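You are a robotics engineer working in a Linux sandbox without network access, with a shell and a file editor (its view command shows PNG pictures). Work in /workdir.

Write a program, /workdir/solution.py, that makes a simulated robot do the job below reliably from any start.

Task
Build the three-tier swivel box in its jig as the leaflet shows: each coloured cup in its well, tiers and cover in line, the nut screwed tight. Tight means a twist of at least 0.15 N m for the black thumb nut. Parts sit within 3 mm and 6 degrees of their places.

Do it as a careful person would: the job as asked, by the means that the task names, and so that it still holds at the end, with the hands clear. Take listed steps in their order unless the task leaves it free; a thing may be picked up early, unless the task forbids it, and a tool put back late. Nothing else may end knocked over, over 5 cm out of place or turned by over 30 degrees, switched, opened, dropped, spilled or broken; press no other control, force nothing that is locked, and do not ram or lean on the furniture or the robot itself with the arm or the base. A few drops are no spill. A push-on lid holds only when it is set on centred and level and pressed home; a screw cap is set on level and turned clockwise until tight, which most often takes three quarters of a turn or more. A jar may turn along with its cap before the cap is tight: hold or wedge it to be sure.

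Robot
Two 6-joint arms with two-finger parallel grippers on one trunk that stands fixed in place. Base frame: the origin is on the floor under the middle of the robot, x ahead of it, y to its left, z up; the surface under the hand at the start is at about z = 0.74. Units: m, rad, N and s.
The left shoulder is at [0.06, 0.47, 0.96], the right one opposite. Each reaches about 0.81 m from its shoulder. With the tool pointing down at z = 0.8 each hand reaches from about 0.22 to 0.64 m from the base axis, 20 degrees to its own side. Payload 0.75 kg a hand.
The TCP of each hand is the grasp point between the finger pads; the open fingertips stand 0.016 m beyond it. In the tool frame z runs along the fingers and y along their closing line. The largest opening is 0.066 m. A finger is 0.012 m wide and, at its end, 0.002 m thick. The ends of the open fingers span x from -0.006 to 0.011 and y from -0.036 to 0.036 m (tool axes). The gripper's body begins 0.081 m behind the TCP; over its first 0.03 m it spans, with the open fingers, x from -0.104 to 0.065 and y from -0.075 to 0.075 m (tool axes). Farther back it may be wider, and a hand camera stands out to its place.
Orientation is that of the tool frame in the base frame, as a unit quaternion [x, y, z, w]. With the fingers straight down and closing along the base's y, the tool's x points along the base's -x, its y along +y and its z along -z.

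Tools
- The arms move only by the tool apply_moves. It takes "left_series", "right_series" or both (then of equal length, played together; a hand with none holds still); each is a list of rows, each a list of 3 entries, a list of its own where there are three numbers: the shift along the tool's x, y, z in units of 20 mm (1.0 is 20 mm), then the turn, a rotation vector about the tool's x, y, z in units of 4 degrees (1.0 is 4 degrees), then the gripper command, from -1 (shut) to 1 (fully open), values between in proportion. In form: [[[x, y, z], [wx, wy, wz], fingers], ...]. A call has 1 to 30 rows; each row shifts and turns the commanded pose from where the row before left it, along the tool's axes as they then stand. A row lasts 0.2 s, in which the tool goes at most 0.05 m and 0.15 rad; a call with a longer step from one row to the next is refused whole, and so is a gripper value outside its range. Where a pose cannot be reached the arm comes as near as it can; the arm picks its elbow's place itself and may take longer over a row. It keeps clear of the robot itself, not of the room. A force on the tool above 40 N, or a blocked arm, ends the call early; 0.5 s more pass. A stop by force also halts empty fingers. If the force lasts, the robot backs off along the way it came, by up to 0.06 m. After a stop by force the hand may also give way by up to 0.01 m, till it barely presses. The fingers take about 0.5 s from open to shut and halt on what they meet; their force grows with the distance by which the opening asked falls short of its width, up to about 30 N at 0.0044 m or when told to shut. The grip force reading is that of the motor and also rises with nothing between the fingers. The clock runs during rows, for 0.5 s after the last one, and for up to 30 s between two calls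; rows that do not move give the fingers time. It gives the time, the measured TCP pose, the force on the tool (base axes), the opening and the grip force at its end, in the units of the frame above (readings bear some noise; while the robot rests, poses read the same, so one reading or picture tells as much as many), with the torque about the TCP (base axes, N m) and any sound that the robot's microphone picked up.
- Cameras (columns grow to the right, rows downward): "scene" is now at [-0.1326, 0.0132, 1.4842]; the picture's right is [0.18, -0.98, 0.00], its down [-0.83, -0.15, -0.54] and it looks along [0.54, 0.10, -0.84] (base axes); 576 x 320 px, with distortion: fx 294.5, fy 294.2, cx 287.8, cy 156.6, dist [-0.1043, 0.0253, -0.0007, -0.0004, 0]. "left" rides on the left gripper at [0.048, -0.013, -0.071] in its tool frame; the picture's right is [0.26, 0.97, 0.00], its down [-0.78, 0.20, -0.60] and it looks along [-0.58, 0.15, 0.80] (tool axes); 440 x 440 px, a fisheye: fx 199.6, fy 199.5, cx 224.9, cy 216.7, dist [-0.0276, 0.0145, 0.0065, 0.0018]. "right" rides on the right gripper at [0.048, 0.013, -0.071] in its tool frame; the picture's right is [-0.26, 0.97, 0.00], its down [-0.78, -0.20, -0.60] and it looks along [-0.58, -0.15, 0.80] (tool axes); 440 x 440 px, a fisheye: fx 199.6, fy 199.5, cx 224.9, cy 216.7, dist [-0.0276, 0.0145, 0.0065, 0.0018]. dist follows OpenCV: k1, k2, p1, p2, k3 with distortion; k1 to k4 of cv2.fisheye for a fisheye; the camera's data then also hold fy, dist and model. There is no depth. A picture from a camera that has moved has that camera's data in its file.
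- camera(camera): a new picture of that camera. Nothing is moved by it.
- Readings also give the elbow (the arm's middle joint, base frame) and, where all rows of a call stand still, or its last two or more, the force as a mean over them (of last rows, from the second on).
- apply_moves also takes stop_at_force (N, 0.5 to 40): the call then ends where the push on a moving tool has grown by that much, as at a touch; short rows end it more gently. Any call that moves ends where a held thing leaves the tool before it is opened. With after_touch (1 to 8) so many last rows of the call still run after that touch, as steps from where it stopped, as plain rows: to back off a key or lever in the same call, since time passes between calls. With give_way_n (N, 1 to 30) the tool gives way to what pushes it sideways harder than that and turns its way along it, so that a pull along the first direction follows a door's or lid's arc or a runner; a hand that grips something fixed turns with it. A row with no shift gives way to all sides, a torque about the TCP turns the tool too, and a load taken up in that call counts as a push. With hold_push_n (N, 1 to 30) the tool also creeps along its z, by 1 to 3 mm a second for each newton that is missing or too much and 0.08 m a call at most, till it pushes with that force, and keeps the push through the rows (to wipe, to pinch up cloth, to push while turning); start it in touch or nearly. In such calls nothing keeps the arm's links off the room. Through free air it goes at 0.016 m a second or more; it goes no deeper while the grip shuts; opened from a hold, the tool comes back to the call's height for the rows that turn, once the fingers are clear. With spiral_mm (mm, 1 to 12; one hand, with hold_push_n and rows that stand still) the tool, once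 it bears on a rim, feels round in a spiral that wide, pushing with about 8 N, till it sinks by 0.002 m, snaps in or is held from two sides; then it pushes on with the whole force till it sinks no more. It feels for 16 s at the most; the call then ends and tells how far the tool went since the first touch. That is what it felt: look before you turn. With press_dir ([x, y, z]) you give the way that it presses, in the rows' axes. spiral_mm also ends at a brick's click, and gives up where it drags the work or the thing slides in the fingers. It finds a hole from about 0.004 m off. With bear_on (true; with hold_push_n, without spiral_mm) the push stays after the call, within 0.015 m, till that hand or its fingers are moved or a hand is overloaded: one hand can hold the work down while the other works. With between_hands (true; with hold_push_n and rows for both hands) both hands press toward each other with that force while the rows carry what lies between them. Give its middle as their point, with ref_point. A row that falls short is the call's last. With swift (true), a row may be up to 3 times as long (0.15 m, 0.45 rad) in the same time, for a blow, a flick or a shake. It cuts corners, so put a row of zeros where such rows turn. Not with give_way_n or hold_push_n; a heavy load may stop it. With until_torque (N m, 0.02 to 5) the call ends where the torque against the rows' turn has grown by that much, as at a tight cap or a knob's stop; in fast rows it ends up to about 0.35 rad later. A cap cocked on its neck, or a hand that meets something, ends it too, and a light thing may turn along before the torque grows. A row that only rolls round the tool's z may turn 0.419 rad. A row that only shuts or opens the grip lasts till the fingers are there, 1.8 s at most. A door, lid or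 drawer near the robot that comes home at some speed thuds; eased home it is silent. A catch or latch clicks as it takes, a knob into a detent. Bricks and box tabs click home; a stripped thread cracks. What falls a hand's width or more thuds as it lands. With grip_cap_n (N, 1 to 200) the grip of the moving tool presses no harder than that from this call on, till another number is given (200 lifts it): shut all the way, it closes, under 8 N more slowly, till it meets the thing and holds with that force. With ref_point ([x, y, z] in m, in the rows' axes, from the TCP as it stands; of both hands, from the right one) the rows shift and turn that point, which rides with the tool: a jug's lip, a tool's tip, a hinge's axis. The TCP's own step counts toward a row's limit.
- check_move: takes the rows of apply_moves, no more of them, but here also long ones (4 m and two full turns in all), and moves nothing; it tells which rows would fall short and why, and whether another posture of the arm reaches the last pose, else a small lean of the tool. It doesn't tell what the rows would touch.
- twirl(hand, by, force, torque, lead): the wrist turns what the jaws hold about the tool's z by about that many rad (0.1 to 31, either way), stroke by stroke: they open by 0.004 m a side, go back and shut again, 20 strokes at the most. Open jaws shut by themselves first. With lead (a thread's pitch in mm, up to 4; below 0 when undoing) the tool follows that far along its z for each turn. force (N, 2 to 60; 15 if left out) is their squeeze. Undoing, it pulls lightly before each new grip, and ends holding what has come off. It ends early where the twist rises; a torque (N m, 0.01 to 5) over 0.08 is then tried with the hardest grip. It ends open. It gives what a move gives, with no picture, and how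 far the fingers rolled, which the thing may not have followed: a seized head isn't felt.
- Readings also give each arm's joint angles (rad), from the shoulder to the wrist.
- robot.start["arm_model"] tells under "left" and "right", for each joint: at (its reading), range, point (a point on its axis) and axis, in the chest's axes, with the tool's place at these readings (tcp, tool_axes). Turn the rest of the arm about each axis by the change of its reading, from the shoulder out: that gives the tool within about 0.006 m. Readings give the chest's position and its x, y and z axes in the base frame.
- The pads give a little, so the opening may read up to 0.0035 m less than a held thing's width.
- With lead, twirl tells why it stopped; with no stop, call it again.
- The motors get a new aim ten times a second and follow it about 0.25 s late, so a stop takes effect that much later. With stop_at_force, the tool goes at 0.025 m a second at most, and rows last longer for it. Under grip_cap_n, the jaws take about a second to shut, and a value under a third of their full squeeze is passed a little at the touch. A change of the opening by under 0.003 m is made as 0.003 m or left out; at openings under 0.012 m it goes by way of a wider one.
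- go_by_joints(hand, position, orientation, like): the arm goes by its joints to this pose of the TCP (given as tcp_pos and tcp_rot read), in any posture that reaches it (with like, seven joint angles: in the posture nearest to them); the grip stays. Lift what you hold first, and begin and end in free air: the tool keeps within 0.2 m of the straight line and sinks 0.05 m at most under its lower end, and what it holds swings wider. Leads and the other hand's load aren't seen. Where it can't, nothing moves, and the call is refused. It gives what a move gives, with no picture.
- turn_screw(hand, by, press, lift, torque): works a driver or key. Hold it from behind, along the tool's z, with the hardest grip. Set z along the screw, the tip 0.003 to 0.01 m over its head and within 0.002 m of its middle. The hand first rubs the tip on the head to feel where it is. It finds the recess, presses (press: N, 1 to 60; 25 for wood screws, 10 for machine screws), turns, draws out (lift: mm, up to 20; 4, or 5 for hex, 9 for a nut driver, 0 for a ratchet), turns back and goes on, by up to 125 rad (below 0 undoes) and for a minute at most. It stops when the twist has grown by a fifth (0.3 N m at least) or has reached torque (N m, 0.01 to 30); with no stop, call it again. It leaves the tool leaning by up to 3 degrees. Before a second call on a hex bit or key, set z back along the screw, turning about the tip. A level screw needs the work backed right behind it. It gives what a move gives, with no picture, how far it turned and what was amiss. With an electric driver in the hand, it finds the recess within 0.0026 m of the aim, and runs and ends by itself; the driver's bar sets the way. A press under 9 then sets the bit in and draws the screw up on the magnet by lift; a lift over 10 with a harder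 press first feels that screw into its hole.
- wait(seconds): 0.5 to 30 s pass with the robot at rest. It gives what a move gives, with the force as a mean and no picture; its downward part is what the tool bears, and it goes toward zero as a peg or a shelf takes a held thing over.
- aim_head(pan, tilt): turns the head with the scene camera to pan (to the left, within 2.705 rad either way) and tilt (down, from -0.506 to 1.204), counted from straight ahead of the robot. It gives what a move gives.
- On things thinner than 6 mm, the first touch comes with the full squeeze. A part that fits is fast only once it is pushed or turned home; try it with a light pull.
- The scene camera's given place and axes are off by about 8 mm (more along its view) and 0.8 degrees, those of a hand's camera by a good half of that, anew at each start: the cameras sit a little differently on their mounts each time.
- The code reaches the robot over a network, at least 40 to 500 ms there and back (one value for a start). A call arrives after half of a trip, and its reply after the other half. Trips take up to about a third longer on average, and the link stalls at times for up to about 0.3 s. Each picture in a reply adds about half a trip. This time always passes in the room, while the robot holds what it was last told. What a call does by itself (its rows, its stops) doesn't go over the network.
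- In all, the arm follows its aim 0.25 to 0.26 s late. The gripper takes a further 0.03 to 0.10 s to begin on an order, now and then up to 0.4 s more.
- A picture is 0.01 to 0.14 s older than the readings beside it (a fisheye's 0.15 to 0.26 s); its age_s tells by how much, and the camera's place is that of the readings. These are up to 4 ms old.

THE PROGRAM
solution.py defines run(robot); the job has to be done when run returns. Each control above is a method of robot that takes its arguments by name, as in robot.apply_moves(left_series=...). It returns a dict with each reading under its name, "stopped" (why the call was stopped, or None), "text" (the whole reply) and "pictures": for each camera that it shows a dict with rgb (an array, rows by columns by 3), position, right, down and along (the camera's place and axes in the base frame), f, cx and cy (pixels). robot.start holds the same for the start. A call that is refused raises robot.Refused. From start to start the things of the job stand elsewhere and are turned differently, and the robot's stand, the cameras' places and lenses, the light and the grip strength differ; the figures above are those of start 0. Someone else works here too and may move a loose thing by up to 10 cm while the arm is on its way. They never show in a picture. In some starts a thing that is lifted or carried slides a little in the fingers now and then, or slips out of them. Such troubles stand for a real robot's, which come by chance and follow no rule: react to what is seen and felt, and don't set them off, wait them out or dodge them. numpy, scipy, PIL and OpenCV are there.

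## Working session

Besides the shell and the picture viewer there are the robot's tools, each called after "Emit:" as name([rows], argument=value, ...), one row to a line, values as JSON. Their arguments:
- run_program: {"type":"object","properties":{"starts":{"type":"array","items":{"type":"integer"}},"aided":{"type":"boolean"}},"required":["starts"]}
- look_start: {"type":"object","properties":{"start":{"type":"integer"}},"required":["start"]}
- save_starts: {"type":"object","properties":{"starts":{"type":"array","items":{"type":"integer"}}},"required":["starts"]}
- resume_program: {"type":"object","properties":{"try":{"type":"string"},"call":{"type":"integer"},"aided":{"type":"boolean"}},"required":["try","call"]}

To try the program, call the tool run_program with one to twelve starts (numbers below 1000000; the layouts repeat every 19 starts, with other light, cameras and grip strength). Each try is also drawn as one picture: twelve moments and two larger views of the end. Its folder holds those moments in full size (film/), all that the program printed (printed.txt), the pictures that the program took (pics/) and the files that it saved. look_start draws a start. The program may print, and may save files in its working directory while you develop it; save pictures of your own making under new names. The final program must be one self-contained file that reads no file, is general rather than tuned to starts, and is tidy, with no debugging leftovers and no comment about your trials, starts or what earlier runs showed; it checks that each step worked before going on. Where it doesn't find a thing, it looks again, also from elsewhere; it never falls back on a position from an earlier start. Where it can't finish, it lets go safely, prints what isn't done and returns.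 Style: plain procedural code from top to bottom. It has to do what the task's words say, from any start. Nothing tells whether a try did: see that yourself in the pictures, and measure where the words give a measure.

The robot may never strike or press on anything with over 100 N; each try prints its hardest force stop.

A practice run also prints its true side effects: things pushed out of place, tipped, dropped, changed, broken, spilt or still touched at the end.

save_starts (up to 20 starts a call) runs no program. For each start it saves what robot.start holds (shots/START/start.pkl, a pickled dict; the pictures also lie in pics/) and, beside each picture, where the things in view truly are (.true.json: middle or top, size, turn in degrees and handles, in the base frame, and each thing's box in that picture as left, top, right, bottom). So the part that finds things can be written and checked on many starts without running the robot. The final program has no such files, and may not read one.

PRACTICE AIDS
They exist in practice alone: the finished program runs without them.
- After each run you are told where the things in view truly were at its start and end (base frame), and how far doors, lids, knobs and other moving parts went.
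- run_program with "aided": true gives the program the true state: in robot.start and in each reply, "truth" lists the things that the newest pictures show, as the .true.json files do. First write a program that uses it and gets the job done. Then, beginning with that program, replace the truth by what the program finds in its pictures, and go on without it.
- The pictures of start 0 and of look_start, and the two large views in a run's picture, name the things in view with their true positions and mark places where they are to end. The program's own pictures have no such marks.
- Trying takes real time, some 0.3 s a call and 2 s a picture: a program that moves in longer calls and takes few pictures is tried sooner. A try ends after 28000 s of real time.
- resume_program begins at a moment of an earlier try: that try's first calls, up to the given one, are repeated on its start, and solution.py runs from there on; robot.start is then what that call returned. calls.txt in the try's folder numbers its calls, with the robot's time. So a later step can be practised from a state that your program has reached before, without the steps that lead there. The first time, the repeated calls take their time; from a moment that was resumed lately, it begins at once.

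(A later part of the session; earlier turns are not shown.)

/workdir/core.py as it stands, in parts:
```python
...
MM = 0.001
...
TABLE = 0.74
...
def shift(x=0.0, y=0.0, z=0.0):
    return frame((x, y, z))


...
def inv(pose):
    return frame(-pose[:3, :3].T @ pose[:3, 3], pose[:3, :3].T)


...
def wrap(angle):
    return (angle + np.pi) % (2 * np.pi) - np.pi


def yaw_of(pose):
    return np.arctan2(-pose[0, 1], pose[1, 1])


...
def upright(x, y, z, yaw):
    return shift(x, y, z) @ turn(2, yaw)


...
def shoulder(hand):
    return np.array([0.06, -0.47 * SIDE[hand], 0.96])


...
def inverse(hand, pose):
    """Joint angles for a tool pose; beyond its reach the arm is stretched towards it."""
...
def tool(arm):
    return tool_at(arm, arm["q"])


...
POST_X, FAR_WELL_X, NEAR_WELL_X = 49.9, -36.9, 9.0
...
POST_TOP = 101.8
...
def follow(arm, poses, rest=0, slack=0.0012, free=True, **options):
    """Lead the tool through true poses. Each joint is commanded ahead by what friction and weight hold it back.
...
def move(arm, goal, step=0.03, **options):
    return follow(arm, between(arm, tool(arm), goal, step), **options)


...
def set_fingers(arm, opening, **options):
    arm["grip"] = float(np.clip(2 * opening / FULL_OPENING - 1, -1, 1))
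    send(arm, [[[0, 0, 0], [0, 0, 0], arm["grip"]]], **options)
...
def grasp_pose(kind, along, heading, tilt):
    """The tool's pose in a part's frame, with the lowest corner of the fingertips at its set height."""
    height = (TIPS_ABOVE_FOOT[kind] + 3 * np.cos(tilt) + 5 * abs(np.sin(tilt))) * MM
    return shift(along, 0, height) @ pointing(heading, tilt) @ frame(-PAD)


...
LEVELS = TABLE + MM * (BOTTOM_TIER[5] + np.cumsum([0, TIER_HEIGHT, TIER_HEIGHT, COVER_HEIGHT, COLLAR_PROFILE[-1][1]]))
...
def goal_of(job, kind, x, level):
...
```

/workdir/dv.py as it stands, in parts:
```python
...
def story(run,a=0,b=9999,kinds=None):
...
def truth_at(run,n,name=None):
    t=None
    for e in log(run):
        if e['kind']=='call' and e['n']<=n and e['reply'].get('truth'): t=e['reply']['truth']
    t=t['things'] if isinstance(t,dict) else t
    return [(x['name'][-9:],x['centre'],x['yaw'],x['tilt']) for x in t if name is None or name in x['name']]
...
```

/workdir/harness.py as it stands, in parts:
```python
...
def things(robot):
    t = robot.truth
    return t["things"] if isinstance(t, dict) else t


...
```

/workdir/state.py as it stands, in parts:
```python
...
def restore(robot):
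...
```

```bash
cd /workdir && cat src/p9_task.py harness.py resume.py dv.py mk.sh
```

```text
# ---------------------------------------------------------------- handling the parts

LEVELS = TABLE + MM * (BOTTOM_TIER[5] + np.cumsum([0, TIER_HEIGHT, TIER_HEIGHT, COVER_HEIGHT, COLLAR_PROFILE[-1][1]]))
STEPS = [("red cup", FAR_WELL_X, 0), ("yellow cup", NEAR_WELL_X, 0), ("pale tier", 0, 0),
         ("green cup", FAR_WELL_X, 1), ("orange cup", NEAR_WELL_X, 1), ("dark tier", 0, 1),
         ("blue cup", FAR_WELL_X, 2), ("purple cup", NEAR_WELL_X, 2), ("cover", 0, 2),
         ("collar", POST_X, 3), ("nut", POST_X, 4)]
WELL_DEPTH = 19 * MM
f1 = lambda v, k=1000: np.round(np.asarray(v) * k, 1).tolist()


def sight_part(job, arm, picture, part, doubt):
    """Measure a part that lies about where it is thought to; False if it isn't there."""
    score, pose = fit_part(picture, part["kind"], part["pose"], doubt, blocks_for(job, arm, picture, part))
    note("part", score=score, moved=gap(part["pose"], pose))
    if score > 0.6:
        part["pose"] = pose
    return score > 0.6


def holds(arm):
    return abs(arm["opening"] - SHAPES[arm["held"]["kind"]]["width"] + 1.5 * MM) < 3.5 * MM


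def lose(job, arm, part):
    """The part is gone from its place or from the fingers: rise clear and mark it as missing."""
    part.update(pose=None, near=tool(arm)[:3, 3], placed=False)
    arm["held"] = None
    set_fingers(arm, open_for(part["kind"]))
    move(arm, shift(z=0.05) @ tool(arm), 0.015)
    return False


def pick(job, arm, part, leg):
    kind = part["kind"]
    part["pose"] = leg["from"]
    set_fingers(arm, open_for(kind))
    travel(job, arm, shift(z=0.045) @ part["pose"] @ leg["grasp"])
    picture = take_picture(arm)
    if not sight_part(job, arm, picture, part, lying(4, 3, kind)):
        return lose(job, arm, part)
    move(arm, shift(z=0.012) @ part["pose"] @ leg["grasp"], 0.012, rest=2)
    picture = take_picture(arm)
    if not sight_part(job, arm, picture, part, lying(1.5, 1.5, kind)):
        return lose(job, arm, part)
    goal = part["pose"] @ leg["grasp"]
    move(arm, goal, 0.004, rest=1)
    settle(arm, goal, 1.0 * MM, tries=3)
    picture = take_picture(arm)
    if not sight_part(job, arm, picture, part, lying(1, 1, kind)):
        return lose(job, arm, part)
    note("grasp", miss=miss(arm, part["pose"] @ leg["grasp"]))
    gripped = inv(tool(arm)) @ part["pose"]
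    set_fingers(arm, 0)
    arm["held"] = part
    part["in hand"] = part["as gripped"] = squeezed(kind, gripped)
    if not holds(arm):
        return lose(job, arm, part)
    move(arm, shift(z=0.02) @ tool(arm), 0.01, rest=2)
    if not holds(arm):
        return lose(job, arm, part)
    sight_held(arm, take_picture(arm))
    return True


def squeezed(kind, pose):
    """A part's pose in the tool frame once the pads have drawn it into the middle and squared it up."""
    centre = frame(at(pose, (0, 0, 0)) if SHAPES[kind]["round"] else PAD)
    side = pose[:3, 1] * np.sign(pose[1, 1])
    if not SHAPES[kind]["round"]:
        pose = centre @ nudge(np.r_[0, 0, 0, np.cross(side, (0, 1, 0))]) @ inv(centre) @ pose
    return shift(y=-pose[1, 3]) @ pose


def release(arm, rise=0.035):
    part = arm["held"]
    part["pose"], arm["held"] = tool(arm) @ part["in hand"], None
    set_fingers(arm, SHAPES[part["kind"]]["width"] + 8 * MM)
    move(arm, shift(z=rise) @ tool(arm), 0.012, rest=2)


def carry(job, arm, goal):
    """Bring the held part to a pose; False if it is lost on the way."""
    for _ in range(3):
        stopped = travel(job, arm, goal @ inv(arm["held"]["in hand"]))
        if not holds(arm):
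            return lose(job, arm, arm["held"])
        if not stopped:
            break
    return True


def put_down(job, arm, goal):
    part = arm["held"]
    if carry(job, arm, shift(z=0.015) @ goal):
        sight_held(arm, take_picture(arm))
        move(arm, shift(z=-0.003) @ goal @ inv(part["in hand"]), 0.005, rest=1, free=False)
        release(arm)
        part["pose"] = goal


def line_up(job, arm, goal, point, within):
    """Look at the held part and at the jig, and bring a point of the part over its place."""
    part, picture = arm["held"], take_picture(arm)
    seen = sight_held(arm, picture), sight_jig(job, arm, picture)
    settle(arm, goal @ inv(part["in hand"]), within, part["in hand"] @ point)
    note("lined", seen=seen, miss=miss(arm, goal @ inv(part["in hand"]), part["in hand"] @ point), held=part["in hand"])


def put_in_well(job, arm, goal):
    part = arm["held"]
    if not carry(job, arm, shift(z=0.014) @ goal):
        return False
    line_up(job, arm, shift(z=0.01) @ goal, np.eye(4), 1.2 * MM)
    move(arm, goal @ inv(part["in hand"]), 0.004, rest=1, free=False)
    release(arm)
    part["pose"] = shift(z=5 * MM - WELL_DEPTH) @ goal
    take_picture(arm)
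    return True


def sunk(arm, point):
    """How far the held part's hole is down the post."""
    return TABLE + POST_TOP * MM - (tool(arm) @ arm["held"]["in hand"] @ point)[2, 3]


def put_on_post(job, arm, goal):
    part = arm["held"]
    hole = np.eye(4) if SHAPES[part["kind"]]["round"] else shift(x=POST_X * MM)
    entry = shift(z=TABLE + POST_TOP * MM - goal[2, 3]) @ goal
    if not carry(job, arm, shift(z=0.016) @ entry):
        return False
    for attempt in range(4):
        picture = take_picture(arm)
        sight_held(arm, picture), sight_jig(job, arm, picture)
        move(arm, shift(z=0.004) @ entry @ inv(part["in hand"]), 0.004, rest=2)
        line_up(job, arm, shift(z=0.003) @ entry, hole, 0.5 * MM)
        if part["kind"] == "nut":
            snapshot("nut", job)
        move(arm, shift(z=-0.008) @ entry @ inv(part["in hand"]), 0.003, rest=2, free=False)
        note("dip", sunk=sunk(arm, hole), miss=miss(arm, entry @ inv(part["in hand"]), part["in hand"] @ hole))
        if part["kind"] == "nut":
            take_picture(arm)
            return True
        if sunk(arm, hole) > 0.003:
            break
        print(part["kind"], "missed", f1(sunk(arm, hole)))
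        take_picture(arm)
        snapshot("missed", job)
        move(arm, shift(z=0.016) @ entry @ inv(part["in hand"]), 0.008, rest=2)
    else:
        raise RuntimeError("no entry")
    here = tool(arm) @ part["in hand"] @ hole
    seat = shift(*(here[:2, 3] - (goal @ hole)[:2, 3])) @ goal @ inv(part["in hand"])
    for beyond in (0.002, 0.006, 0.012):
        move(arm, shift(z=-beyond) @ seat, 0.006, rest=2, free=False)
        note("down", miss=miss(arm, seat, part["in hand"] @ hole))
        if miss(arm, seat)[2] < 0.001:
            break
    else:
        print(part["kind"], "stuck", f1(miss(arm, seat, part["in hand"] @ hole)))
    take_picture(arm)
    release(arm)
    part["pose"] = goal
    take_picture(arm)
    return True


def goal_of(job, kind, x, level):
    goal = shift(z=LEVELS[level] - TABLE) @ job["jig"] @ shift(x * MM)
    if kind == "cup":
        return shift(z=-5 * MM) @ goal
    if kind == "nut":
        return shift(z=TABLE + POST_TOP * MM - 0.004 - goal[2, 3]) @ goal
    return goal if kind == "collar" else goal @ shift(POST_X * MM) @ turn(2, 0.8 * DEG) @ shift(-POST_X * MM)


def install(job, name, x, level):
    part = job["parts"][name]
    goal = goal_of(job, part["kind"], x, level)
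    for _ in range(8):
        if part["pose"] is None and not look_for(job, name, part["near"]):
            raise RuntimeError("the " + name + " is nowhere to be seen")
        leg = plan(job, part, goal, 0.02 if part["kind"] == "cup" else TABLE + POST_TOP * MM + 0.016 - goal[2, 3])
        if leg is None:
            snapshot("noplan", job)
            raise RuntimeError("the " + name + " can't be reached")
        note("leg", name=name, leg=leg)
        arm = use(job, leg["hand"])
        if not pick(job, arm, part, leg):
            print("pick failed", name, arm["robot"].n)
            continue
        if not leg["final"]:
            put_down(job, arm, leg["to"])
        elif (put_in_well if part["kind"] == "cup" else put_on_post)(job, arm, leg["to"]):
            part["placed"] = True
            return
    raise RuntimeError("the " + name + " could not be put in")


def run(robot):
    job = {"robot": robot, "arms": {hand: new_arm(robot, hand) for hand in SIDE}, "jig": shift(2, 0, TABLE),
           "table": np.zeros(MAP_SIZE, bool), "ground": np.full(MAP_SIZE, TABLE, np.float32), "parts": {}}
    for name, _, _ in STEPS:
        job["parts"][name] = {"kind": name.split()[-1], "pose": None, "placed": False, "near": np.array([0.45, 0, TABLE])}
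    for hand, arm in job["arms"].items():
        fit_mount(arm, robot.start["pictures"][hand])
        park(job, arm)
    if not survey(job):
        return print("no jig")
    snapshot("surveyed", job)
    print("missing", [name for name, part in job["parts"].items() if part["pose"] is None])
    for name, x, level in STEPS:
        install(job, name, x, level)


# ---- development harness
import pickle, traceback, time, copy
LOG = []
STATE = {}


def _light(x):
    if isinstance(x, dict):
        return {k: _light(v) for k, v in x.items() if k not in ("rgb", "features", "edge maps", "robot", "blocks", "views", "sightings", "maps", "heights", "text")}
    if isinstance(x, (list, tuple)):
        return type(x)(_light(v) for v in x)
    return x.copy() if isinstance(x, np.ndarray) else x


class Proxy:
    def __init__(s, robot):
        s._r = robot; s.start = robot.start; s.Refused = robot.Refused; s.n = getattr(s, "n", 0); s.last = robot.start; s.truth = robot.start.get("truth")

    def __getattr__(s, name):
        f = getattr(s._r, name)
        def call(**kw):
            r = f(**kw); s.n += 1
            for p in (r.get("pictures") or {}).values():
                p["call"] = s.n
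            if "t" in r: s.last = r
            if r.get("truth"): s.truth = r["truth"]
            LOG.append(dict(kind="call", n=s.n, name=name, args=kw, reply=_light(r), text=r["text"][:r["text"].find("truth")] if "truth" in r["text"] else r["text"]))
            extra = [l for l in r["text"].split("\n") if l.split(":")[0] not in r and "joints allow" not in l and l != "taken" and "mean force" not in l and not l.startswith("truth")]
            if r["stopped"] or extra: print("!!", s.n, str(r["stopped"])[:70], str([l for l in extra if not l.startswith("stopped")])[:90])
            return r
        return call


def note(kind, **kw):
    LOG.append(dict(_light(kw), kind=kind, n=STATE["robot"].n))


def snapshot(tag, thing):
    def strip(x):
        if isinstance(x, dict):
            return {k: (None if k == "robot" else strip(v)) for k, v in x.items() if k not in ("rgb", "features", "edge maps")}
        return x
    LOG.append(dict(kind="snap", tag=tag, n=STATE["robot"].n, data=pickle.dumps(strip(thing))))


def things(robot):
    t = robot.truth
    return t["things"] if isinstance(t, dict) else t


def _spy(name):
    inner = globals()[name]
    def spy(picture, shape, guess, *a, **k):
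        STATE["depth"] = STATE.get("depth", 0) + 1
        fit = inner(picture, shape, guess, *a, **k)
        STATE["depth"] -= 1
        if STATE["depth"] == 0:
            what = "jig" if shape is JIG else next((n for n, s in SHAPES.items() if s is shape), "other")
            note("fit", call=picture.get("call"), what=what, guess=guess, fit=fit, cam=picture.get("pose"), tool=picture.get("tool"))
        return fit
    globals()[name] = spy


_spy("refine"); _spy("search")
_run = run


def run(robot):
    LOG.append(dict(kind="first", reply=_light(robot.start))); STATE["robot"] = Proxy(robot); STATE["robot"].n = globals().get("RESUME_AT", 0)
    try:
        _run(STATE["robot"])
    except Exception:
        print(traceback.format_exc()[-900:])
    finally:
        print("calls", STATE["robot"].n, "t", STATE["robot"].last["t"], "cpu", round(time.process_time()))
        pickle.dump(LOG, open("log.pkl", "wb"))
import sys,zlib,base64
from dv import *
run,tag=sys.argv[1:3]; k=int(sys.argv[3]) if len(sys.argv)>3 else -1
e=[e for e in log(run) if e['kind']=='snap' and e['tag']==tag][k]
open('state.py','w').write(f'''

RESUME_AT = {e['n']}
def restore(robot):
    import zlib, base64, pickle
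    job = pickle.loads(zlib.decompress(base64.b64decode({base64.b64encode(zlib.compress(e['data']))!r})))
    job["robot"] = robot
    for arm in job["arms"].values():
        arm["robot"] = robot
        if arm["held"]:
            name = min((n for n, p in job["parts"].items() if p["kind"] == arm["held"]["kind"] and "in hand" in p), key=lambda n: np.abs(job["parts"][n]["in hand"] - arm["held"]["in hand"]).sum())
            arm["held"] = job["parts"][name]
    return job
''')
print('resume at',e['n'])
import pickle, json, glob, os, sys
from core import *
np.set_printoptions(precision=4, suppress=True, linewidth=170)
def rundir(run): return sorted(glob.glob(f'/workdir/runs/{run}*'))[0] if not os.path.isdir(f'/workdir/runs/{run}') else f'/workdir/runs/{run}'
import functools
@functools.lru_cache(8)
def log(run): return pickle.load(open(rundir(run)+'/log.pkl','rb'))
def pic(run,call):
    c=cams(log(run)); f=sorted(glob.glob(rundir(run)+'/pics/*.png'),key=lambda f:int(os.path.basename(f).split('_')[0]))[c.index(call)-len(c)]; p=json.load(open(f[:-4]+'.json')); p['rgb']=cv2.imread(f)[:,:,::-1].copy(); p['call']=call; p['name']=f.split('_')[-1][:-4]; return p
def save(im,name='a'): cv2.imwrite(f'/workdir/v/{name}.png',np.ascontiguousarray(im[:,:,::-1]) if im.ndim==3 else im)
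def grid(ims,n,labels=None,name='a'):
    ims=[np.ascontiguousarray(i).copy() for i in ims]
    for k,i in enumerate(ims): cv2.putText(i,str(k if labels is None else labels[k]),(3,14),0,0.45,(255,255,0),1,cv2.LINE_AA)
    while len(ims)%n: ims.append(ims[0]*0)
    save(np.vstack([np.hstack(ims[i:i+n]) for i in range(0,len(ims),n)]),name)
def show(p,fits=(),s=1,crop=None,centre=None):
    im=cv2.resize(p['rgb'],None,fx=s,fy=s,interpolation=cv2.INTER_CUBIC); allv=[]
    for f in fits:
        if f is None: continue
        uv=project(p,at(f['pose'],f['points'])); allv.append(uv)
        for q,w in zip(uv,f['weights']): cv2.circle(im,tuple(np.round(((q+.5)*s-.5)*16).astype(int)),10,(0,255,0) if w>0.5 else (255,0,255),-1,cv2.LINE_AA,4)
    if crop:
        if centre is None: uv=np.vstack(allv) if allv else np.array([[225,217]]); centre=(uv.min(0)+uv.max(0))/2
        im=cv2.getRectSubPix(im,(crop,crop),(float(round(centre[0]*s)),float(round(centre[1]*s))))
    return np.ascontiguousarray(im[::-1,::-1]) if p['model']=='fisheye' else im
def fits(L,call): return [e['fit'] for e in L if e['kind']=='fit' and e['call']==call]
def cams(L): return [e['n'] for e in L if e['kind']=='call' and e['name']=='camera']
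def view(run,calls,n=3,s=1,crop=None,over=True,centre=None):
    L=log(run); grid([show(pic(run,c),fits(L,c) if over else [],s,crop,centre) for c in calls],n,calls)
def snap(run,tag): return pickle.loads([e for e in log(run) if e['kind']=='snap' and e['tag']==tag][-1]['data'])
def flat(p,x0,x1,y0,y1,res,z=0.745):
    X,Y=np.meshgrid(np.arange(x1,x0,-res),np.arange(y1,y0,-res),indexing='ij'); P=at(inv(p['pose']),np.dstack([X,Y,0*X+z])); uv=project(p,P).astype(np.float32)
    return cv2.remap(p['rgb'],uv,None,cv2.INTER_LINEAR)*(in_view(p,uv)&(P[...,2]>0))[...,None].astype(np.uint8)
def survey(run):
    L=log(run); return [dict(pic(run,e['picture']['call']),**e['picture']) for e in L if e['kind']=='survey']
def trace(run,a,b,hand=None):
    for e in log(run):
        if e['kind']=='call' and a<=e['n']<=b:
            r=e['reply']
            if 't' not in r: print(e['n'],e['name']); continue
            h=hand or next((k[:-7] for k in e['args'] if k.endswith('_series')),e['args'].get('hand','right')); rows=e['args'].get(h+'_series',[])
            q=np.delete(r[h+'_joint angles'],2); T=read_pose(r,h); w=at(T,(0,0,-WRIST_TO_TCP))-shoulder(h)
            print(e['n'],e['name'][:5],h[0],len(rows),'t%.1f'%r['t'],(T[:3,3]*1000).round(1).tolist(),'q',q.round(2).tolist(),'span %.3f'%np.linalg.norm(w),'F',np.round(r[h+'_wrist_force']).astype(int).tolist(),'M',r[h+'_ft_torque'],'w',r[h+'_gripper_width'],'STOP' if r['stopped'] else '')
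def lags(run,hand,a=0,b=9999,start=None):
    """replay commanded poses; returns list of (n, q_cmd, q_read)"""
    s=int(run.split('start')[1].split('_')[0]); out=[]; c=None
    for e in log(run):
        if e['kind']=='first': c=read_pose(e['reply'],hand)
    if c is None: c=read_pose(pickle.load(open(f'/workdir/shots/{s}/start.pkl','rb')),hand)
    for e in log(run):
        if e['kind']!='call' or 't' not in e['reply']: continue
        rows=e['args'].get(hand+'_series',[])
        for r in rows: c=c@nudge(np.r_[np.array(r[0])*.02,np.array(r[1])*4*DEG])
        arm={'hand':hand}; note_readings(arm,e['reply'])
        if e['reply']['stopped'] and rows: c=read_pose(e['reply'],hand)
        if rows and a<=e['n']<=b: out.append((e['n'],inverse(hand,c),arm['q'],len(rows)))
    return out
f1=lambda v,k=1000: np.round(np.asarray(v)*k,1).tolist()
def story(run,a=0,b=9999,kinds=None):
    o=''
    for e in log(run):
        if not a<=e.get('n',0)<=b or (kinds and e['kind'] not in kinds): continue
        k=e['kind']
        if k=='leg': g=e['leg']; o+='\n%d %s %s %s t%.0f c%.1f:'%(e['n'],e['name'],g['hand'][0],'' if g['final'] else 'STAGE',-np.arcsin((g['to']@g['grasp'])[2,0])/DEG,g['cost'])
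        elif k=='part': o+=' p%.2f/%.1f,%.1f'%(e['score'],np.hypot(*e['moved'][:2])*1000,e['moved'][2]*1000)
        elif k=='grasp': o+=' G%s'%f1(e['miss'])
        elif k=='lined': o+=' L@%d%s%s'%(e['n'],''.join('yn'[not s] for s in e['seen']),f1(e['miss']))
        elif k=='dip': o+=' dip%.1f%s'%(e['sunk']*1000,f1(e['miss'][:2]))
        elif k=='down': o+=' D@%d%s'%(e['n'],f1(e['miss']))
        elif k=='say': o+=' '+e['what']
    print(o.replace(', ',','))
def truth_at(run,n,name=None):
    t=None
    for e in log(run):
        if e['kind']=='call' and e['n']<=n and e['reply'].get('truth'): t=e['reply']['truth']
    t=t['things'] if isinstance(t,dict) else t
    return [(x['name'][-9:],x['centre'],x['yaw'],x['tilt']) for x in t if name is None or name in x['name']]
def text(run,n): return [e['text'] for e in log(run) if e['kind']=='call' and e['n']==n][0]
def incs(run,hand,a,b):
    Z=lags(run,hand)
    for p,c in zip(Z,Z[1:]):
        if a<=c[0]<=b: print(c[0],c[3],'cmd',np.round((c[1]-p[1])*1000).astype(int),'got',np.round((c[2]-p[2])*1000).astype(int),'lag',np.round((c[2]-c[1]-sag(hand,c[2]))*1000).astype(int),'d',f1(forward(hand,c[2])[0][:3,3]-forward(hand,p[2])[0][:3,3]))
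def hand_blocks(e,opening):
    seat=inv(e['cam'])@e['tool']
    return [(seat,PALM_SOLID)]+[(seat@shift(y=side*opening/2),pl) for side in(-1,1) for pl in FINGER_SOLIDS[side]]
def cases(runs,what,near=0.16):
    """(picture, fit entry, blocks, held) for close sightings of a kind"""
    out=[]
    for run in runs:
        L=log(run); last=None; done=set()
        for e in L:
            if e['kind']=='call' and 't' in e['reply']: last=e['reply']
            if e['kind']=='fit' and e['what']==what and e['fit'] and e['fit']['score']>0.55 and e['call'] not in done and np.linalg.norm(e['fit']['pose'][:3,3])<near:
                done.add(e['call']); p=pic(run,e['call']); p['pose']=e['cam']; p['tool']=e['tool']; h=p['name']
                out.append((p,e,hand_blocks(e,last[h+'_gripper_width']),last[h+'_grip_force']>10))
    return out
TN={'tier':'tier','cover':'cover','collar':'collar','nut':'nut','cup':'cup'}
def true_near(run,n,pos,kind):
    t=None
    for e in log(run):
        if e['kind']=='call' and e['n']==n: t=e['reply'].get('truth')
    if not t: return None
    t=t['things'] if isinstance(t,dict) else t
    t=[x for x in t if kind in x['name'] and 'bottom' not in x['name']]
    return min(t,key=lambda x:np.linalg.norm(np.array(x['centre'])-pos),default=None)
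def w2t(run):
    """world (program) -> true base frame"""
    jig=snap(run,'surveyed')['jig']; t=[x for x in truth_at(run,cams(log(run))[1],'bottom')][0]
    return upright(*t[1][:2],TABLE,t[2]*DEG)@inv(jig)
#!/bin/bash
cd /workdir; cat src/p[1-9]*.py > core.py; cat core.py $@ harness.py > solution.py; python -c "import ast;ast.parse(open('solution.py').read())"
```

```bash
cd /workdir && cat x1.py && ls runs && nproc && cat t5.py t4.py t3.py | head -120
```

```text
def run(robot):
    job = restore(robot)
    arm = next(a for a in job["arms"].values() if a["held"]); part = arm["held"]; h = arm["hand"]
    def tell(tag):
        r = robot.last
        robot.camera(camera=h)
        t = [t for t in things(robot) if "nut" in t["name"]]
        print(tag, "q6 %.2f" % arm["q"][5], "M", r[h + "_ft_torque"][2], [(x["centre"][2], int(x["yaw"])) for x in t][0], r[h + "_grip_force"])
    goal = goal_of(job, "nut", POST_X, 4)
    entry = upright(*goal[:2, 3], TABLE + POST_TOP * MM, yaw_of(tool(arm) @ part["in hand"]))
    move(arm, shift(z=-0.008) @ entry @ inv(part["in hand"]), 0.003, rest=2, free=False)
    row = lambda a: [[0, 0, 0], [0, 0, a / (4 * DEG)], arm["grip"]]
    set_fingers(arm, 0)
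    for k in range(3):
        r = robot.twirl(hand=h, by=20, force=15, torque=0.07, lead=1)
        note_readings(arm, r)
        print([l for l in r["text"].split("\n") if l.split(":")[0] not in r and "joints allow" not in l and not l.startswith("truth")])
        tell("twirl")
    set_fingers(arm, 0)
    for k in range(22):
        r = send(arm, [row(0.04 if k < 12 else 0.1)] + [row(0)] * 2)
        tell("")
002_start1
003_start0
004_start0
004_start1
005_start1
006_start0
006_start1
006_start11
006_start7
007_start0
007_start7
008_start0
008_start4
008_start7
009_start1
009_start7
010_start7
011_start7
012_start21
012_start7
013_start190
013_start194
013_start197
014_start197
015_start197
2
from dv import *
for run in sys.argv[1:]:
  for kind in ('tier','cover','collar','nut','cup'):
    o=''
    for p,e,b,held in cases([run],kind,0.2):
        if not held: continue
        seat=inv(p['pose'])@p['tool']; g=e['guess']; pads=inv(g)@seat@frame(PAD)
        F=[search(p,SHAPES[kind],g,d,b) for d in (spread((0.8, 0.4, 0.8), (0.6, 1.5, 0.6), pads), spread((4, 0.6, 4), (1.5, 9, 1.5), pads))]
        sl=evidence(F[1])>evidence(F[0])+0.06*F[0]['size']
        o+=' %d:%.2f/%.2f %.0f/%.0f%s'%(p['call'],F[0]['score'],F[1]['score'],*[lean_of(p['pose']@f['pose'])/DEG for f in F],'*' if sl else '')
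    print(run[-3:],kind,o)
from dv import *
runs=sys.argv[1:]
def shape_of(kind,v):
    if kind=='nut':
        r,r0,h,H,e=v; prof=[(r0,0),(r,1.0),(r,h)]+[(r*np.cos(a)**e,h+(H-h)*np.sin(a)) for a in np.array([20,40,60,80])*DEG]
        return turned_shape(prof,(r,h)),prof
    if kind=='tier': return slab_shape(v[0],(FAR_WELL_X,NEAR_WELL_X),*v[1:]),0
    if kind=='cover': return slab_shape(v[0],(),*v[1:]),0
for kind,v0,st in (('nut',[13.3,12.3,14,22.4,.85],[.2,.4,.5,.5,.15]),('tier',[23,3,3.4,.7],[.3,.5,.15,.3]),('cover',[12,3,3.4,.7],[.3,.5,.15,.3])):
    C=cases(runs,kind,0.2); C=C[::max(1,len(C)//24)]
    def cost(v):
        sh=shape_of(kind,v)[0]; tot=[]
        for p,e,b,held in C:
            g=e['fit']['pose']
            if held: d=spread((1,1,1),(1,1,.01 if kind=='nut' else 1)); g=e['guess']
            else:
                W=p['pose']@g; g=inv(p['pose'])@upright(W[0,3],W[1,3],(W[2,3]+TABLE)/2,yaw_of(W)); d=spread((1,1,.7),(.2,.2,.01 if kind=='nut' else 1))
            f=refine(p,sh,g,d,b,reaches=(3,2)); tot.append(f['score']-0.01*f['surprise']*(1 if kind=='nut' else .2) if f else 0.5)
        return -np.mean(tot)
    v=np.array(v0,float); best=cost(v); print(kind,len(C),best)
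    for scale in (1,1,.5,.5):
        for i in range(len(v)):
            for sg in (1,-1):
                moved=False
                while True:
                    w=v.copy(); w[i]+=sg*scale*st[i]; c=cost(w)
                    if c<best-1e-4: v,best,moved=w,c,True
                    else: break
                if moved: break
    print('  ',best,v.round(2),np.round(shape_of(kind,v)[1],1).tolist())
from dv import *
import time, dev, core
core.note=lambda *a,**k:None
for s in (0,4,7):
    run=f'008_start{s}'; S=survey(run); sn=snap(run,'calibrated')
    job={'jig':sn['jig'],'arms':sn['arms'],'table':np.zeros(MAP_SIZE,bool),'parts':{n:{'kind':n.split()[-1],'pose':None,'placed':False} for n,_,_ in STEPS}}
    for a in job['arms'].values(): a['held']=None
    for p in S:
        seat=inv(p['pose'])@p['tool']
        p['blocks']=[(seat,PALM_SOLID)]+[(seat@shift(y=side*0.033),pl) for side in(-1,1) for pl in FINGER_SOLIDS[side]]
        notice(job,job['arms'][p['name']],p)
    cv2.fillConvexPoly(job["table"].view(np.uint8), footprint(at(job["jig"], corners(BOARD))), 1)
    job['ground']=ground_heights(job)
    H=height_maps(job)[0]
    save(np.uint8(np.clip((H-TABLE)/0.3,0,1)**0.5*255)[::-1,::-1],f'h{s}')
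    for name,x,level in STEPS:
        part=job['parts'][name]; goal=goal_of(job,part['kind'],x,level); o=''
        for _ in range(3):
            t=time.time(); leg=plan(job,part,goal,0.02 if part["kind"] == "cup" else TABLE + POST_TOP * MM + 0.016 - goal[2, 3])
            if leg is None: o+=' NONE'; break
            a=job['arms'][leg['hand']]; T=leg['to']@leg['grasp']
            o+=' | %s %s c%.1f tilt%.0f q%s %.1fs'%(leg['hand'][0],'fin' if leg['final'] else 'stage',leg['cost'],np.arcsin(T[2,0])/DEG,joints_for(a,T)[[1,2,5]].round(2),time.time()-t)
            part['pose']=leg['to']
            if leg['final']: break
        part['placed']=True; part['pose']=goal if part['kind']!='cup' else shift(z=-.014)@goal
        print(s,name,o)
grid([np.dstack([cv2.imread(f'v/h{s}.png',0)]*3) for s in (0,4,7)],2)
```

View /workdir/start0/pics/000_scene.png

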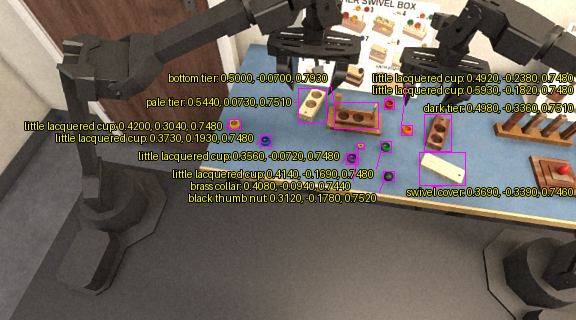

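```bash
cd /workdir && ls runs/013_start197 runs/013_start197/film && python - <<'E'
from dv import *
for r in ('013_start190','013_start194','013_start197'):
    story(r)
    print(truth_at(r,9999))
E
```

```text
runs/013_start197:
calls.txt
film
film.png
log.pkl
pics
printed.txt
solution.py

runs/013_start197/film:
00_0s.png
01_27s.png
02_48s.png
03_75s.png
04_117s.png
05_138s.png
06_177s.png
07_209s.png
08_259s.png
09_322s.png
10_378s.png
11_458s.png

38 red cup r  t24 c1.0: p0.28/3.7,0.1
47 red cup r  t24 c1.0: p0.89/1.2,0.9 p0.84/0.2,0.0 p0.81/0.2,-0.2 G[0.5,-0.1,0.2] L@64yy[-0.4,-0.7,-4.8]
68 yellow cup l  t40 c4.3: p0.66/1.4,0.3 p0.63/0.9,-0.2 p0.74/0.3,0.6 G[-0.9,-0.9,-0.5] L@83yy[-0.6,0.6,-2.5]
87 pale tier l STAGE t15 c4.6: p0.88/0.9,0.5 p0.82/0.2,-0.3 p0.82/0.6,-0.1 G[-0.8,-0.8,-0.8]
102 pale tier r  t12 c1.0: p0.88/3.2,-0.7 p0.86/0.5,-0.5 p0.85/0.4,-0.1 G[0.7,0.3,-2.1] L@125yy[-0.1,0.8,-1.3] dip0.8[3.4,1.2] L@131yy[-0.5,0.2,-0.7] dip7.0[0.0,-0.5] D@133[0.0,-0.7,-0.3]
137 green cup r  t16 c1.0: p0.87/0.6,0.1 p0.85/0.1,0.2 p0.84/0.2,-0.1 G[1.1,0.9,1.5] L@150yy[-1.1,-0.2,-4.4]
154 orange cup r  t16 c0.8: p0.85/1.3,1.3 p0.84/1.1,0.5 p0.81/0.8,-0.9 G[-0.2,-0.7,-1.2] L@169yy[-0.1,-1.1,-1.4]
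173 dark tier r  t12 c1.4: p0.86/1.9,0.8 p0.79/0.2,-0.3 p0.75/0.4,0.4 G[-0.1,1.5,-4.9] L@194yy[2.2,1.4,3.3] dip11.7[-1.2,-1.4] D@196[-0.4,1.2,-1.2]
200 blue cup l  t32 c2.9: p0.88/1.1,0.3 p0.81/0.2,-0.2 p0.72/0.1,-0.0 G[0.4,0.2,-1.1] L@216yy[0.1,-0.4,-1.0]
220 purple cup r  t16 c0.6: p0.87/1.0,-0.0 p0.84/0.3,0.3 p0.83/0.1,-0.3 G[0.1,-0.8,-0.6] L@235yy[-0.5,-0.8,-5.0]
239 cover r  t12 c1.2: p0.88/0.7,-0.4 p0.88/0.4,-0.8 p0.87/0.5,-0.3 G[0.4,0.2,0.5] L@256yy[0.3,0.3,-2.9] dip6.5[1.0,-0.6] D@258[1.1,0.4,3.3] D@259[0.8,0.5,1.6] D@260[-0.3,0.8,0.4]
264 collar r  t8 c1.5: p0.68/0.2,-0.0 p0.65/0.3,-0.1 p0.63/0.4,-0.3 G[2.3,0.2,-0.5] L@284yy[0.2,0.3,-3.8] dip7.4[-0.6,0.5] D@286[0.0,-0.4,-0.2]
290 nut r  t8 c0.2: p0.78/0.7,-0.5 p0.68/0.5,-0.7 p0.59/0.7,-0.2
303 nut r  t8 c0.2: p0.82/0.2,-0.5 p0.73/0.5,-0.8 p0.59/0.4,-0.3
316 nut r  t8 c0.2: p0.81/0.2,-0.5 p0.71/0.9,-0.7 p0.62/0.4,-0.0 G[-0.7,-0.0,0.3] L@336yy[0.0,-0.1,-3.8] dip1.2[0.1,0.6]
[('pale tier', [0.5, -0.07, 0.778], -90.0, 0), ('dark tier', [0.5, -0.07, 0.801], -90.0, 0), ('vel cover', [0.5, -0.07, 0.819], -90.0, 0), ('uered cup', [0.501, -0.033, 0.756], -59.0, 0), ('uered cup', [0.5, -0.078, 0.756], 150.0, 0), ('uered cup', [0.5, -0.032, 0.779], -59.0, 0), ('uered cup', [0.501, -0.078, 0.779], 32.0, 0), ('uered cup', [0.499, -0.034, 0.802], 91.0, 0), ('uered cup', [0.501, -0.079, 0.802], 46.0, 0), ('ss collar', [0.5, -0.12, 0.829], 8.0, 0), ('thumb nut', [0.501, -0.12, 0.854], 53.0, 10), ('ttom tier', [0.5, -0.07, 0.793], -90.0, 0), ('leaflet', [0.741, -0.07, 0.873], -90.0, 0)]

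38 red cup l  t24 c1.1: p0.86/2.2,0.3 p0.84/0.1,-0.1 p0.81/0.3,-0.0 G[0.6,-0.3,-0.1] L@54yy[0.8,-0.0,-3.1]
58 yellow cup l  t32 c2.0: p0.81/2.2,-0.1 p0.81/0.3,0.1 p0.78/0.5,0.4 G[1.9,-0.7,-0.8] L@73yy[-0.1,0.8,-1.5]
77 pale tier l STAGE t0 c9.2: p0.78/1.7,0.7 p0.67/0.1,-0.1 p0.67/0.4,-0.2 G[1.4,0.3,-1.3]
93 pale tier r  t48 c6.0: p0.87/1.6,1.1 p0.83/0.5,0.4 p0.79/0.5,0.0 G[-0.1,1.4,0.5] L@110yy[-0.2,0.3,0.2] dip8.9[-0.1,-0.5] D@112[4.1,5.7,42.1] D@113[4.2,8.2,37.6] D@114[4.5,8.7,36.5]
118 green cup l  t32 c2.4: p0.84/1.3,0.9 p0.79/0.3,0.2 p0.72/0.7,0.3 G[0.4,-0.5,-2.5] L@139yn[17.1,13.0,27.3]
143 orange cup l  t32 c2.0: p0.82/1.3,1.4 p0.82/0.2,0.1 p0.81/0.3,0.2 G[1.0,-0.2,-0.9] L@156yy[-0.1,0.1,-1.1]
160 dark tier r  t48 c5.4: p0.83/1.1,0.3 p0.81/0.7,0.7 p0.76/0.1,-0.0 G[0.5,-0.5,0.2] L@183yy[1.6,-0.4,-5.9] dip6.7[-1.0,0.2] D@185[-0.0,1.8,2.4] D@186[0.7,1.7,-2.2]
190 blue cup l  t24 c1.3: p0.86/5.3,0.5 p0.85/0.4,0.1 p0.81/0.2,-0.2 G[1.9,-0.1,-0.2] L@205yy[0.4,-0.4,1.1]
209 purple cup l  t32 c2.0: p0.86/2.1,0.5 p0.81/0.5,-0.0 p0.79/0.2,0.0 G[0.6,-0.9,-0.5] L@223yy[-0.3,-0.9,-1.9]
227 cover r STAGE t0 c8.1: p0.90/0.5,-0.3 p0.90/0.4,-0.0 p0.90/0.2,-0.4 G[-1.3,-0.5,-0.7]
245 cover r  t48 c4.9: p0.88/1.5,-0.2 p0.87/0.4,0.2 p0.86/0.7,0.1 G[0.8,0.3,-0.4] L@260yy[-0.0,-0.5,0.5] dip0.9[2.2,0.3] L@266yy[-0.0,-0.3,1.1] dip8.8[0.5,-1.0] D@268[0.8,0.0,-0.0]
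272 collar l  t48 c6.5: p0.82/1.5,0.1 p0.77/0.6,0.4 p0.72/0.3,0.3 G[1.7,-1.2,-0.4] L@294yy[-0.2,0.0,-0.6] dip1.7[1.1,-3.2] L@305yn[0.2,0.2,-0.8] dip2.0[0.2,-1.6] L@317yy[-0.1,0.4,-0.9] dip8.5[-0.2,-0.1] D@319[2.3,-1.0,8.8] D@320[2.4,-2.8,7.9] D@321[1.6,-4.6,7.2]
325 nut r  t32 c2.1: p0.79/3.3,-0.6 p0.68/0.2,0.3 p0.74/0.5,0.4 G[1.0,1.0,0.7] L@347yy[0.3,1.0,-1.6] dip1.9[1.1,2.6]
[('pale tier', [0.549, 0.03, 0.778], -89.0, 0), ('dark tier', [0.549, 0.03, 0.801], -89.0, 0), ('vel cover', [0.55, 0.03, 0.819], -89.0, 0), ('uered cup', [0.55, 0.067, 0.756], 48.0, 0), ('uered cup', [0.551, 0.02, 0.756], -144.0, 0), ('uered cup', [0.681, 0.128, 0.748], 101.0, 0), ('uered cup', [0.55, 0.02, 0.779], -19.0, 0), ('uered cup', [0.549, 0.066, 0.802], -91.0, 0), ('uered cup', [0.55, 0.02, 0.802], 143.0, 0), ('ss collar', [0.55, -0.019, 0.829], 137.0, 0), ('thumb nut', [0.546, -0.021, 0.853], 135.0, 14), ('ttom tier', [0.55, 0.03, 0.793], -90.0, 0), ('leaflet', [0.796, -0.005, 0.873], -90.0, 0), ('oved post', [0.6, -0.462, 0.797], -90.0, 0)]

38 red cup l  t-8 c0.4: p0.85/0.6,0.5 p0.72/0.5,0.8 p0.73/0.2,0.6 G[-0.2,0.4,-1.1] L@54yy[-0.6,0.2,-0.2]
58 yellow cup l  t16 c0.7: p0.80/1.1,0.7 p0.84/0.5,-0.1 p0.85/0.1,0.1 G[0.7,-1.5,0.7] L@71yy[0.1,-0.4,0.8]
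75 pale tier l  t24 c2.6: p0.74/0.6,0.1 p0.65/0.1,-0.1 p0.67/0.5,0.1 G[0.2,-1.5,-6.6] L@97yn[1.3,-1.2,-5.8] dip5.3[2.0,-1.6] D@99[-1.3,-0.4,0.5]
103 green cup r  t-8 c1.8: p0.84/0.8,0.1 p0.77/0.3,-0.1 p0.63/0.9,0.3 G[-1.8,0.9,-3.2] L@122yy[0.2,0.5,-5.3]
126 orange cup r  t0 c0.2: p0.84/0.1,1.2 p0.77/0.8,0.4 p0.72/0.3,-0.1 G[0.2,1.4,0.4] L@141yy[-1.1,-0.3,-4.9]
145 dark tier r  t0 c1.0: p0.83/0.4,0.0 p0.75/0.5,-0.5 p0.75/0.3,-0.1 G[-1.7,0.7,-0.4] L@167yy[0.2,0.1,-5.2] dip8.2[-0.8,-0.7] D@169[-0.0,-0.2,-0.9]
173 blue cup r  t8 c0.5: p0.84/0.9,0.6 p0.81/0.4,0.2 p0.79/0.2,-0.1 G[0.8,-0.2,0.6] L@191yy[-0.4,0.5,-6.4]
195 purple cup r  t8 c0.1: p0.86/0.4,0.2 p0.76/0.1,0.2 p0.74/0.4,0.3 G[0.9,1.0,-1.6] L@210yy[0.4,0.3,1.1]
214 cover r STAGE t0 c6.6: p0.90/1.6,-0.9 p0.90/0.2,-0.6 p0.89/0.3,0.1 G[0.4,-0.0,-0.6]
231 cover r  t24 c3.3: p0.89/1.9,0.2 p0.86/0.2,-0.2 p0.87/0.3,-0.1 G[-0.2,-0.2,0.7]
244 cover r  t24 c2.2: p0.89/0.3,-0.1 p0.87/0.4,-0.5 p0.86/0.1,-0.1 G[-0.4,-0.1,-1.0] L@265yy[-0.5,0.5,-2.1] dip7.8[-1.0,-0.4] D@267[0.5,0.5,-0.1]
271 collar r  t0 c1.1: p0.69/0.5,-0.3 p0.70/0.2,0.1 p0.68/0.4,0.4 G[0.5,-0.4,-1.0] L@293yy[-1.0,1.4,-3.2] dip2.1[1.4,1.4] L@300yy[-0.4,0.2,-0.2] dip6.4[0.3,0.7] D@302[0.1,0.4,0.2]
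306 nut r  t0 c0.0: p0.84/0.3,0.0 p0.76/0.1,-0.2 p0.67/0.4,-0.3 G[0.3,0.1,-1.3] L@325yy[0.2,0.1,-2.4] dip4.5[1.2,-0.2]
[('pale tier', [0.401, -0.02, 0.779], -90.0, 0), ('dark tier', [0.399, -0.02, 0.802], -88.0, 0), ('vel cover', [0.401, -0.02, 0.819], -90.0, 0), ('uered cup', [0.402, 0.017, 0.757], -80.0, 0), ('uered cup', [0.401, -0.029, 0.757], -77.0, 0), ('uered cup', [0.401, 0.016, 0.78], -89.0, 0), ('uered cup', [0.401, -0.028, 0.78], 77.0, 0), ('uered cup', [0.398, 0.016, 0.803], 103.0, 0), ('uered cup', [0.4, -0.029, 0.803], 33.0, 0), ('ss collar', [0.401, -0.07, 0.829], 136.0, 0), ('thumb nut', [0.401, -0.07, 0.851], 119.0, 0), ('ttom tier', [0.401, -0.02, 0.793], -90.0, 0), ('leaflet', [0.632, -0.082, 0.873], -92.0, 0)]
```

```bash
cd /workdir && python resume.py 013_start197 nut && cat > x2.py <<'E'


def run(robot):
    job = restore(robot)
    arm = next(a for a in job["arms"].values() if a["held"]); part = arm["held"]; h = arm["hand"]
    def tell(tag):
        r = robot.last
        lag = arm["q"] - inverse(h, arm["command"])
        robot.camera(camera=h)
        t = {t["name"][-6:]: t for t in things(robot)}
        print(tag, "q6 %.2f lag %.3f" % (arm["q"][5], lag[5]), "M", r[h + "_ft_torque"][2], "F", np.round(r[h + "_wrist_force"]).astype(int).tolist(), [(x["centre"][2], int(x["yaw"]), x["tilt"]) for n, x in t.items() if "nut" in n], [int(x["yaw"]) for n, x in t.items() if "tier" in n or "cover" in n], r[h + "_gripper_width"])
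    goal = goal_of(job, "nut", POST_X, 4)
    yaw = yaw_of(tool(arm) @ part["in hand"])
    entry = upright(*goal[:2, 3], TABLE + POST_TOP * MM, yaw)
    move(arm, shift(z=-0.006) @ entry @ inv(part["in hand"]), 0.003, rest=2, free=False)
    tell("dip")
    grasp = grasp_pose("nut", 0, 0, 0)
    foot = TABLE + POST_TOP * MM - 0.003
    pose = lambda a, z: upright(*goal[:2, 3], z, a) @ grasp
    a = yaw_of(tool(arm))
    bearing = np.arctan2(*(goal[:3, 3] - shoulder(h))[1::-1])
    a = bearing + wrap(a - bearing)
    hi, lo = bearing + 2.6, bearing - 2.6
    set_fingers(arm, 0, grip_cap_n=18)
    for k in range(10):
        for part_end in ([lo] if k < 7 else [bearing + 1.3, bearing, bearing - 1.3, lo]):
            angles = np.linspace(a, part_end, int(abs(a - part_end) / 0.14) + 2)[1:]
            feet = np.maximum(foot - (a - angles) / 2 / np.pi * MM, LEVELS[4])
            s = follow(arm, [pose(x, z) for x, z in zip(angles, feet)], free=False)
            a, foot = part_end, feet[-1]
            tell("%d" % k)
        set_fingers(arm, 0.04)
        follow(arm, [pose(x, foot) for x in np.linspace(lo, hi, 39)[1:]])
        a = hi
        set_fingers(arm, 0)
    set_fingers(arm, 0, grip_cap_n=200)
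    for end in (bearing + 2, bearing + 1):
        follow(arm, [pose(x, foot) for x in np.linspace(a, end, 9)[1:]], free=False)
        a = end
        tell("full")
    set_fingers(arm, 0.05)
    move(arm, shift(z=0.05) @ tool(arm))
    tell("end")
E
./mk.sh state.py x2.py
```

```text
resume at 325
```

Emit:
resume_program(try="013_start197", call=325, aided=true)

```text
start 197: the program ran to its end; ended at 671 s after 95 calls; force stops 0; side effects: sb base tipped; sb base was pushed out of place; picture: runs/016_start197/film.png
truly, at the start (base frame, m): pale tier middle [0.532, 0.227, 0.751], turned -171.0 degrees; dark tier middle [0.437, -0.237, 0.751], turned 84.0 degrees; swivel cover middle [0.252, -0.276, 0.746], turned -153.0 degrees; little lacquered cup middle [0.28, 0.345, 0.748], turned 71.0 degrees; little lacquered cup middle [0.257, 0.15, 0.748], turned -167.0 degrees; little lacquered cup middle [0.48, -0.042, 0.748], turned -101.0 degrees; little lacquered cup middle [0.413, -0.138, 0.748], turned 95.0 degrees; little lacquered cup middle [0.31, -0.104, 0.748], turned 101.0 degrees; little lacquered cup middle [0.285, 0.059, 0.748], turned 53.0 degrees; brass collar middle [0.264, -0.054, 0.744], turned 168.0 degrees; black thumb nut middle [0.28, -0.161, 0.752], turned 118.0 degrees; bottom tier middle [0.4, -0.02, 0.793], turned -90.0 degrees; grooved post middle [0.45, -0.512, 0.797], turned -90.0 degrees; leaflet middle [0.632, -0.082, 0.873], turned -92.0 degrees; grooved post middle [0.45, -0.578, 0.797], turned 0.0 degrees; grooved post middle [0.45, -0.642, 0.797], turned -90.0 degrees
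truly, at the end (base frame, m): pale tier middle [0.329, -0.016, 0.774], turned -94.0 degrees; dark tier middle [0.307, -0.015, 0.768], turned -94.0 degrees; swivel cover middle [0.29, -0.014, 0.766], turned -94.0 degrees; brass collar middle [0.277, -0.062, 0.763], turned 76.0 degrees; black thumb nut middle [0.261, -0.062, 0.761], turned 86.0 degrees; bottom tier middle [0.315, -0.015, 0.771], turned -94.0 degrees; leaflet middle [0.632, -0.082, 0.873], turned -92.0 degrees
dip q6 -0.13 lag -0.007 M 0.01 F [-3, -4, 6] [(0.851, 119, 0)] [-90, -88, -90, -90] 0.0254
0 q6 2.66 lag -0.012 M 0.02 F [10, 12, -8] [(0.851, -41, 0)] [-90, -88, -90, -90] 0.0256
1 q6 2.66 lag -0.009 M 0.04 F [16, 19, 0] [(0.849, 23, 0)] [-90, -88, -90, -90] 0.026
2 q6 2.66 lag -0.007 M 0.02 F [16, 20, -3] [(0.849, 89, 0)] [-90, -88, -89, -90] 0.026
3 q6 2.65 lag -0.016 M 0.04 F [18, 19, 1] [(0.848, 153, 0)] [-90, -88, -90, -90] 0.026
4 q6 2.66 lag -0.009 M 0.0 F [11, 12, 1] [(0.847, -145, 0)] [-90, -89, -90, -91] 0.0262
5 q6 2.65 lag -0.013 M 0.03 F [16, 18, 0] [(0.846, -83, 0)] [-90, -89, -90, -91] 0.026
6 q6 2.66 lag -0.012 M 0.08 F [16, 20, 0] [(0.845, -21, 0)] [-90, -89, -90, -91] 0.026
7 q6 -1.23 lag -0.014 M 0.02 F [-17, -19, 0] [(0.845, -93, 0)] [-90, -89, -90, -91] 0.026
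7 q6 0.06 lag -0.014 M 0.09 F [-18, -21, -1] [(0.845, -166, 0)] [-90, -88, -89, -90] 0.026
7 q6 1.35 lag -0.019 M 0.17 F [16, 21, 0] [(0.845, 122, 0)] [-90, -88, -89, -90] 0.026
7 q6 2.65 lag -0.023 M 0.22 F [17, 19, 0] [(0.845, 95, 0)] [-90, -89, -90, -90] 0.026
8 q6 -1.25 lag -0.023 M 0.21 F [-7, -8, 4] [(0.845, 94, 0)] [-90, -89, -90, -91] 0.026
8 q6 0.05 lag -0.021 M 0.18 F [-14, -16, 0] [(0.845, 92, 0)] [-90, -89, -90, -91] 0.0265
8 q6 1.35 lag -0.017 M 0.11 F [17, 19, 0] [(0.845, 92, 0)] [-90, -89, -90, -91] 0.026
8 q6 2.64 lag -0.023 M 0.28 F [2, -4, 10] [(0.853, 92, 4)] [-89, -88, -89, -90] 0.0147
!! 401 stopped in row 10 (right hand): the held thing left the tool; the comm []
9 q6 -1.24 lag 0.000 M -0.07 F [-4, -6, -1] [(0.845, 92, 0)] [-90, -88, -89, -90] 0.0
9 q6 0.06 lag -0.014 M 0.16 F [-9, -23, 7] [(0.845, 92, 0)] [-90, -88, -89, -90] 0.0
9 q6 1.35 lag -0.014 M 0.2 F [14, 3, 11] [(0.854, 93, 5)] [-89, -88, -89, -90] 0.0
9 q6 2.65 lag -0.014 M 0.12 F [15, 4, 11] [(0.857, 93, 7)] [-89, -87, -89, -89] 0.0
full q6 -1.93 lag -0.006 M 0.09 F [-15, -18, -1] [(0.761, 86, 101)] [-94, -94, -94, -94] 0.0
full q6 -0.93 lag -0.008 M 0.0 F [-15, -17, -2] [(0.761, 86, 101)] [-94, -94, -94, -94] 0.0
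end q6 -0.93 lag -0.003 M 0.01 F [-3, -1, -9] [(0.761, 86, 101)] [-94, -94, -94, -94] 0.0504
calls 420 t 671.3 cpu 1
```

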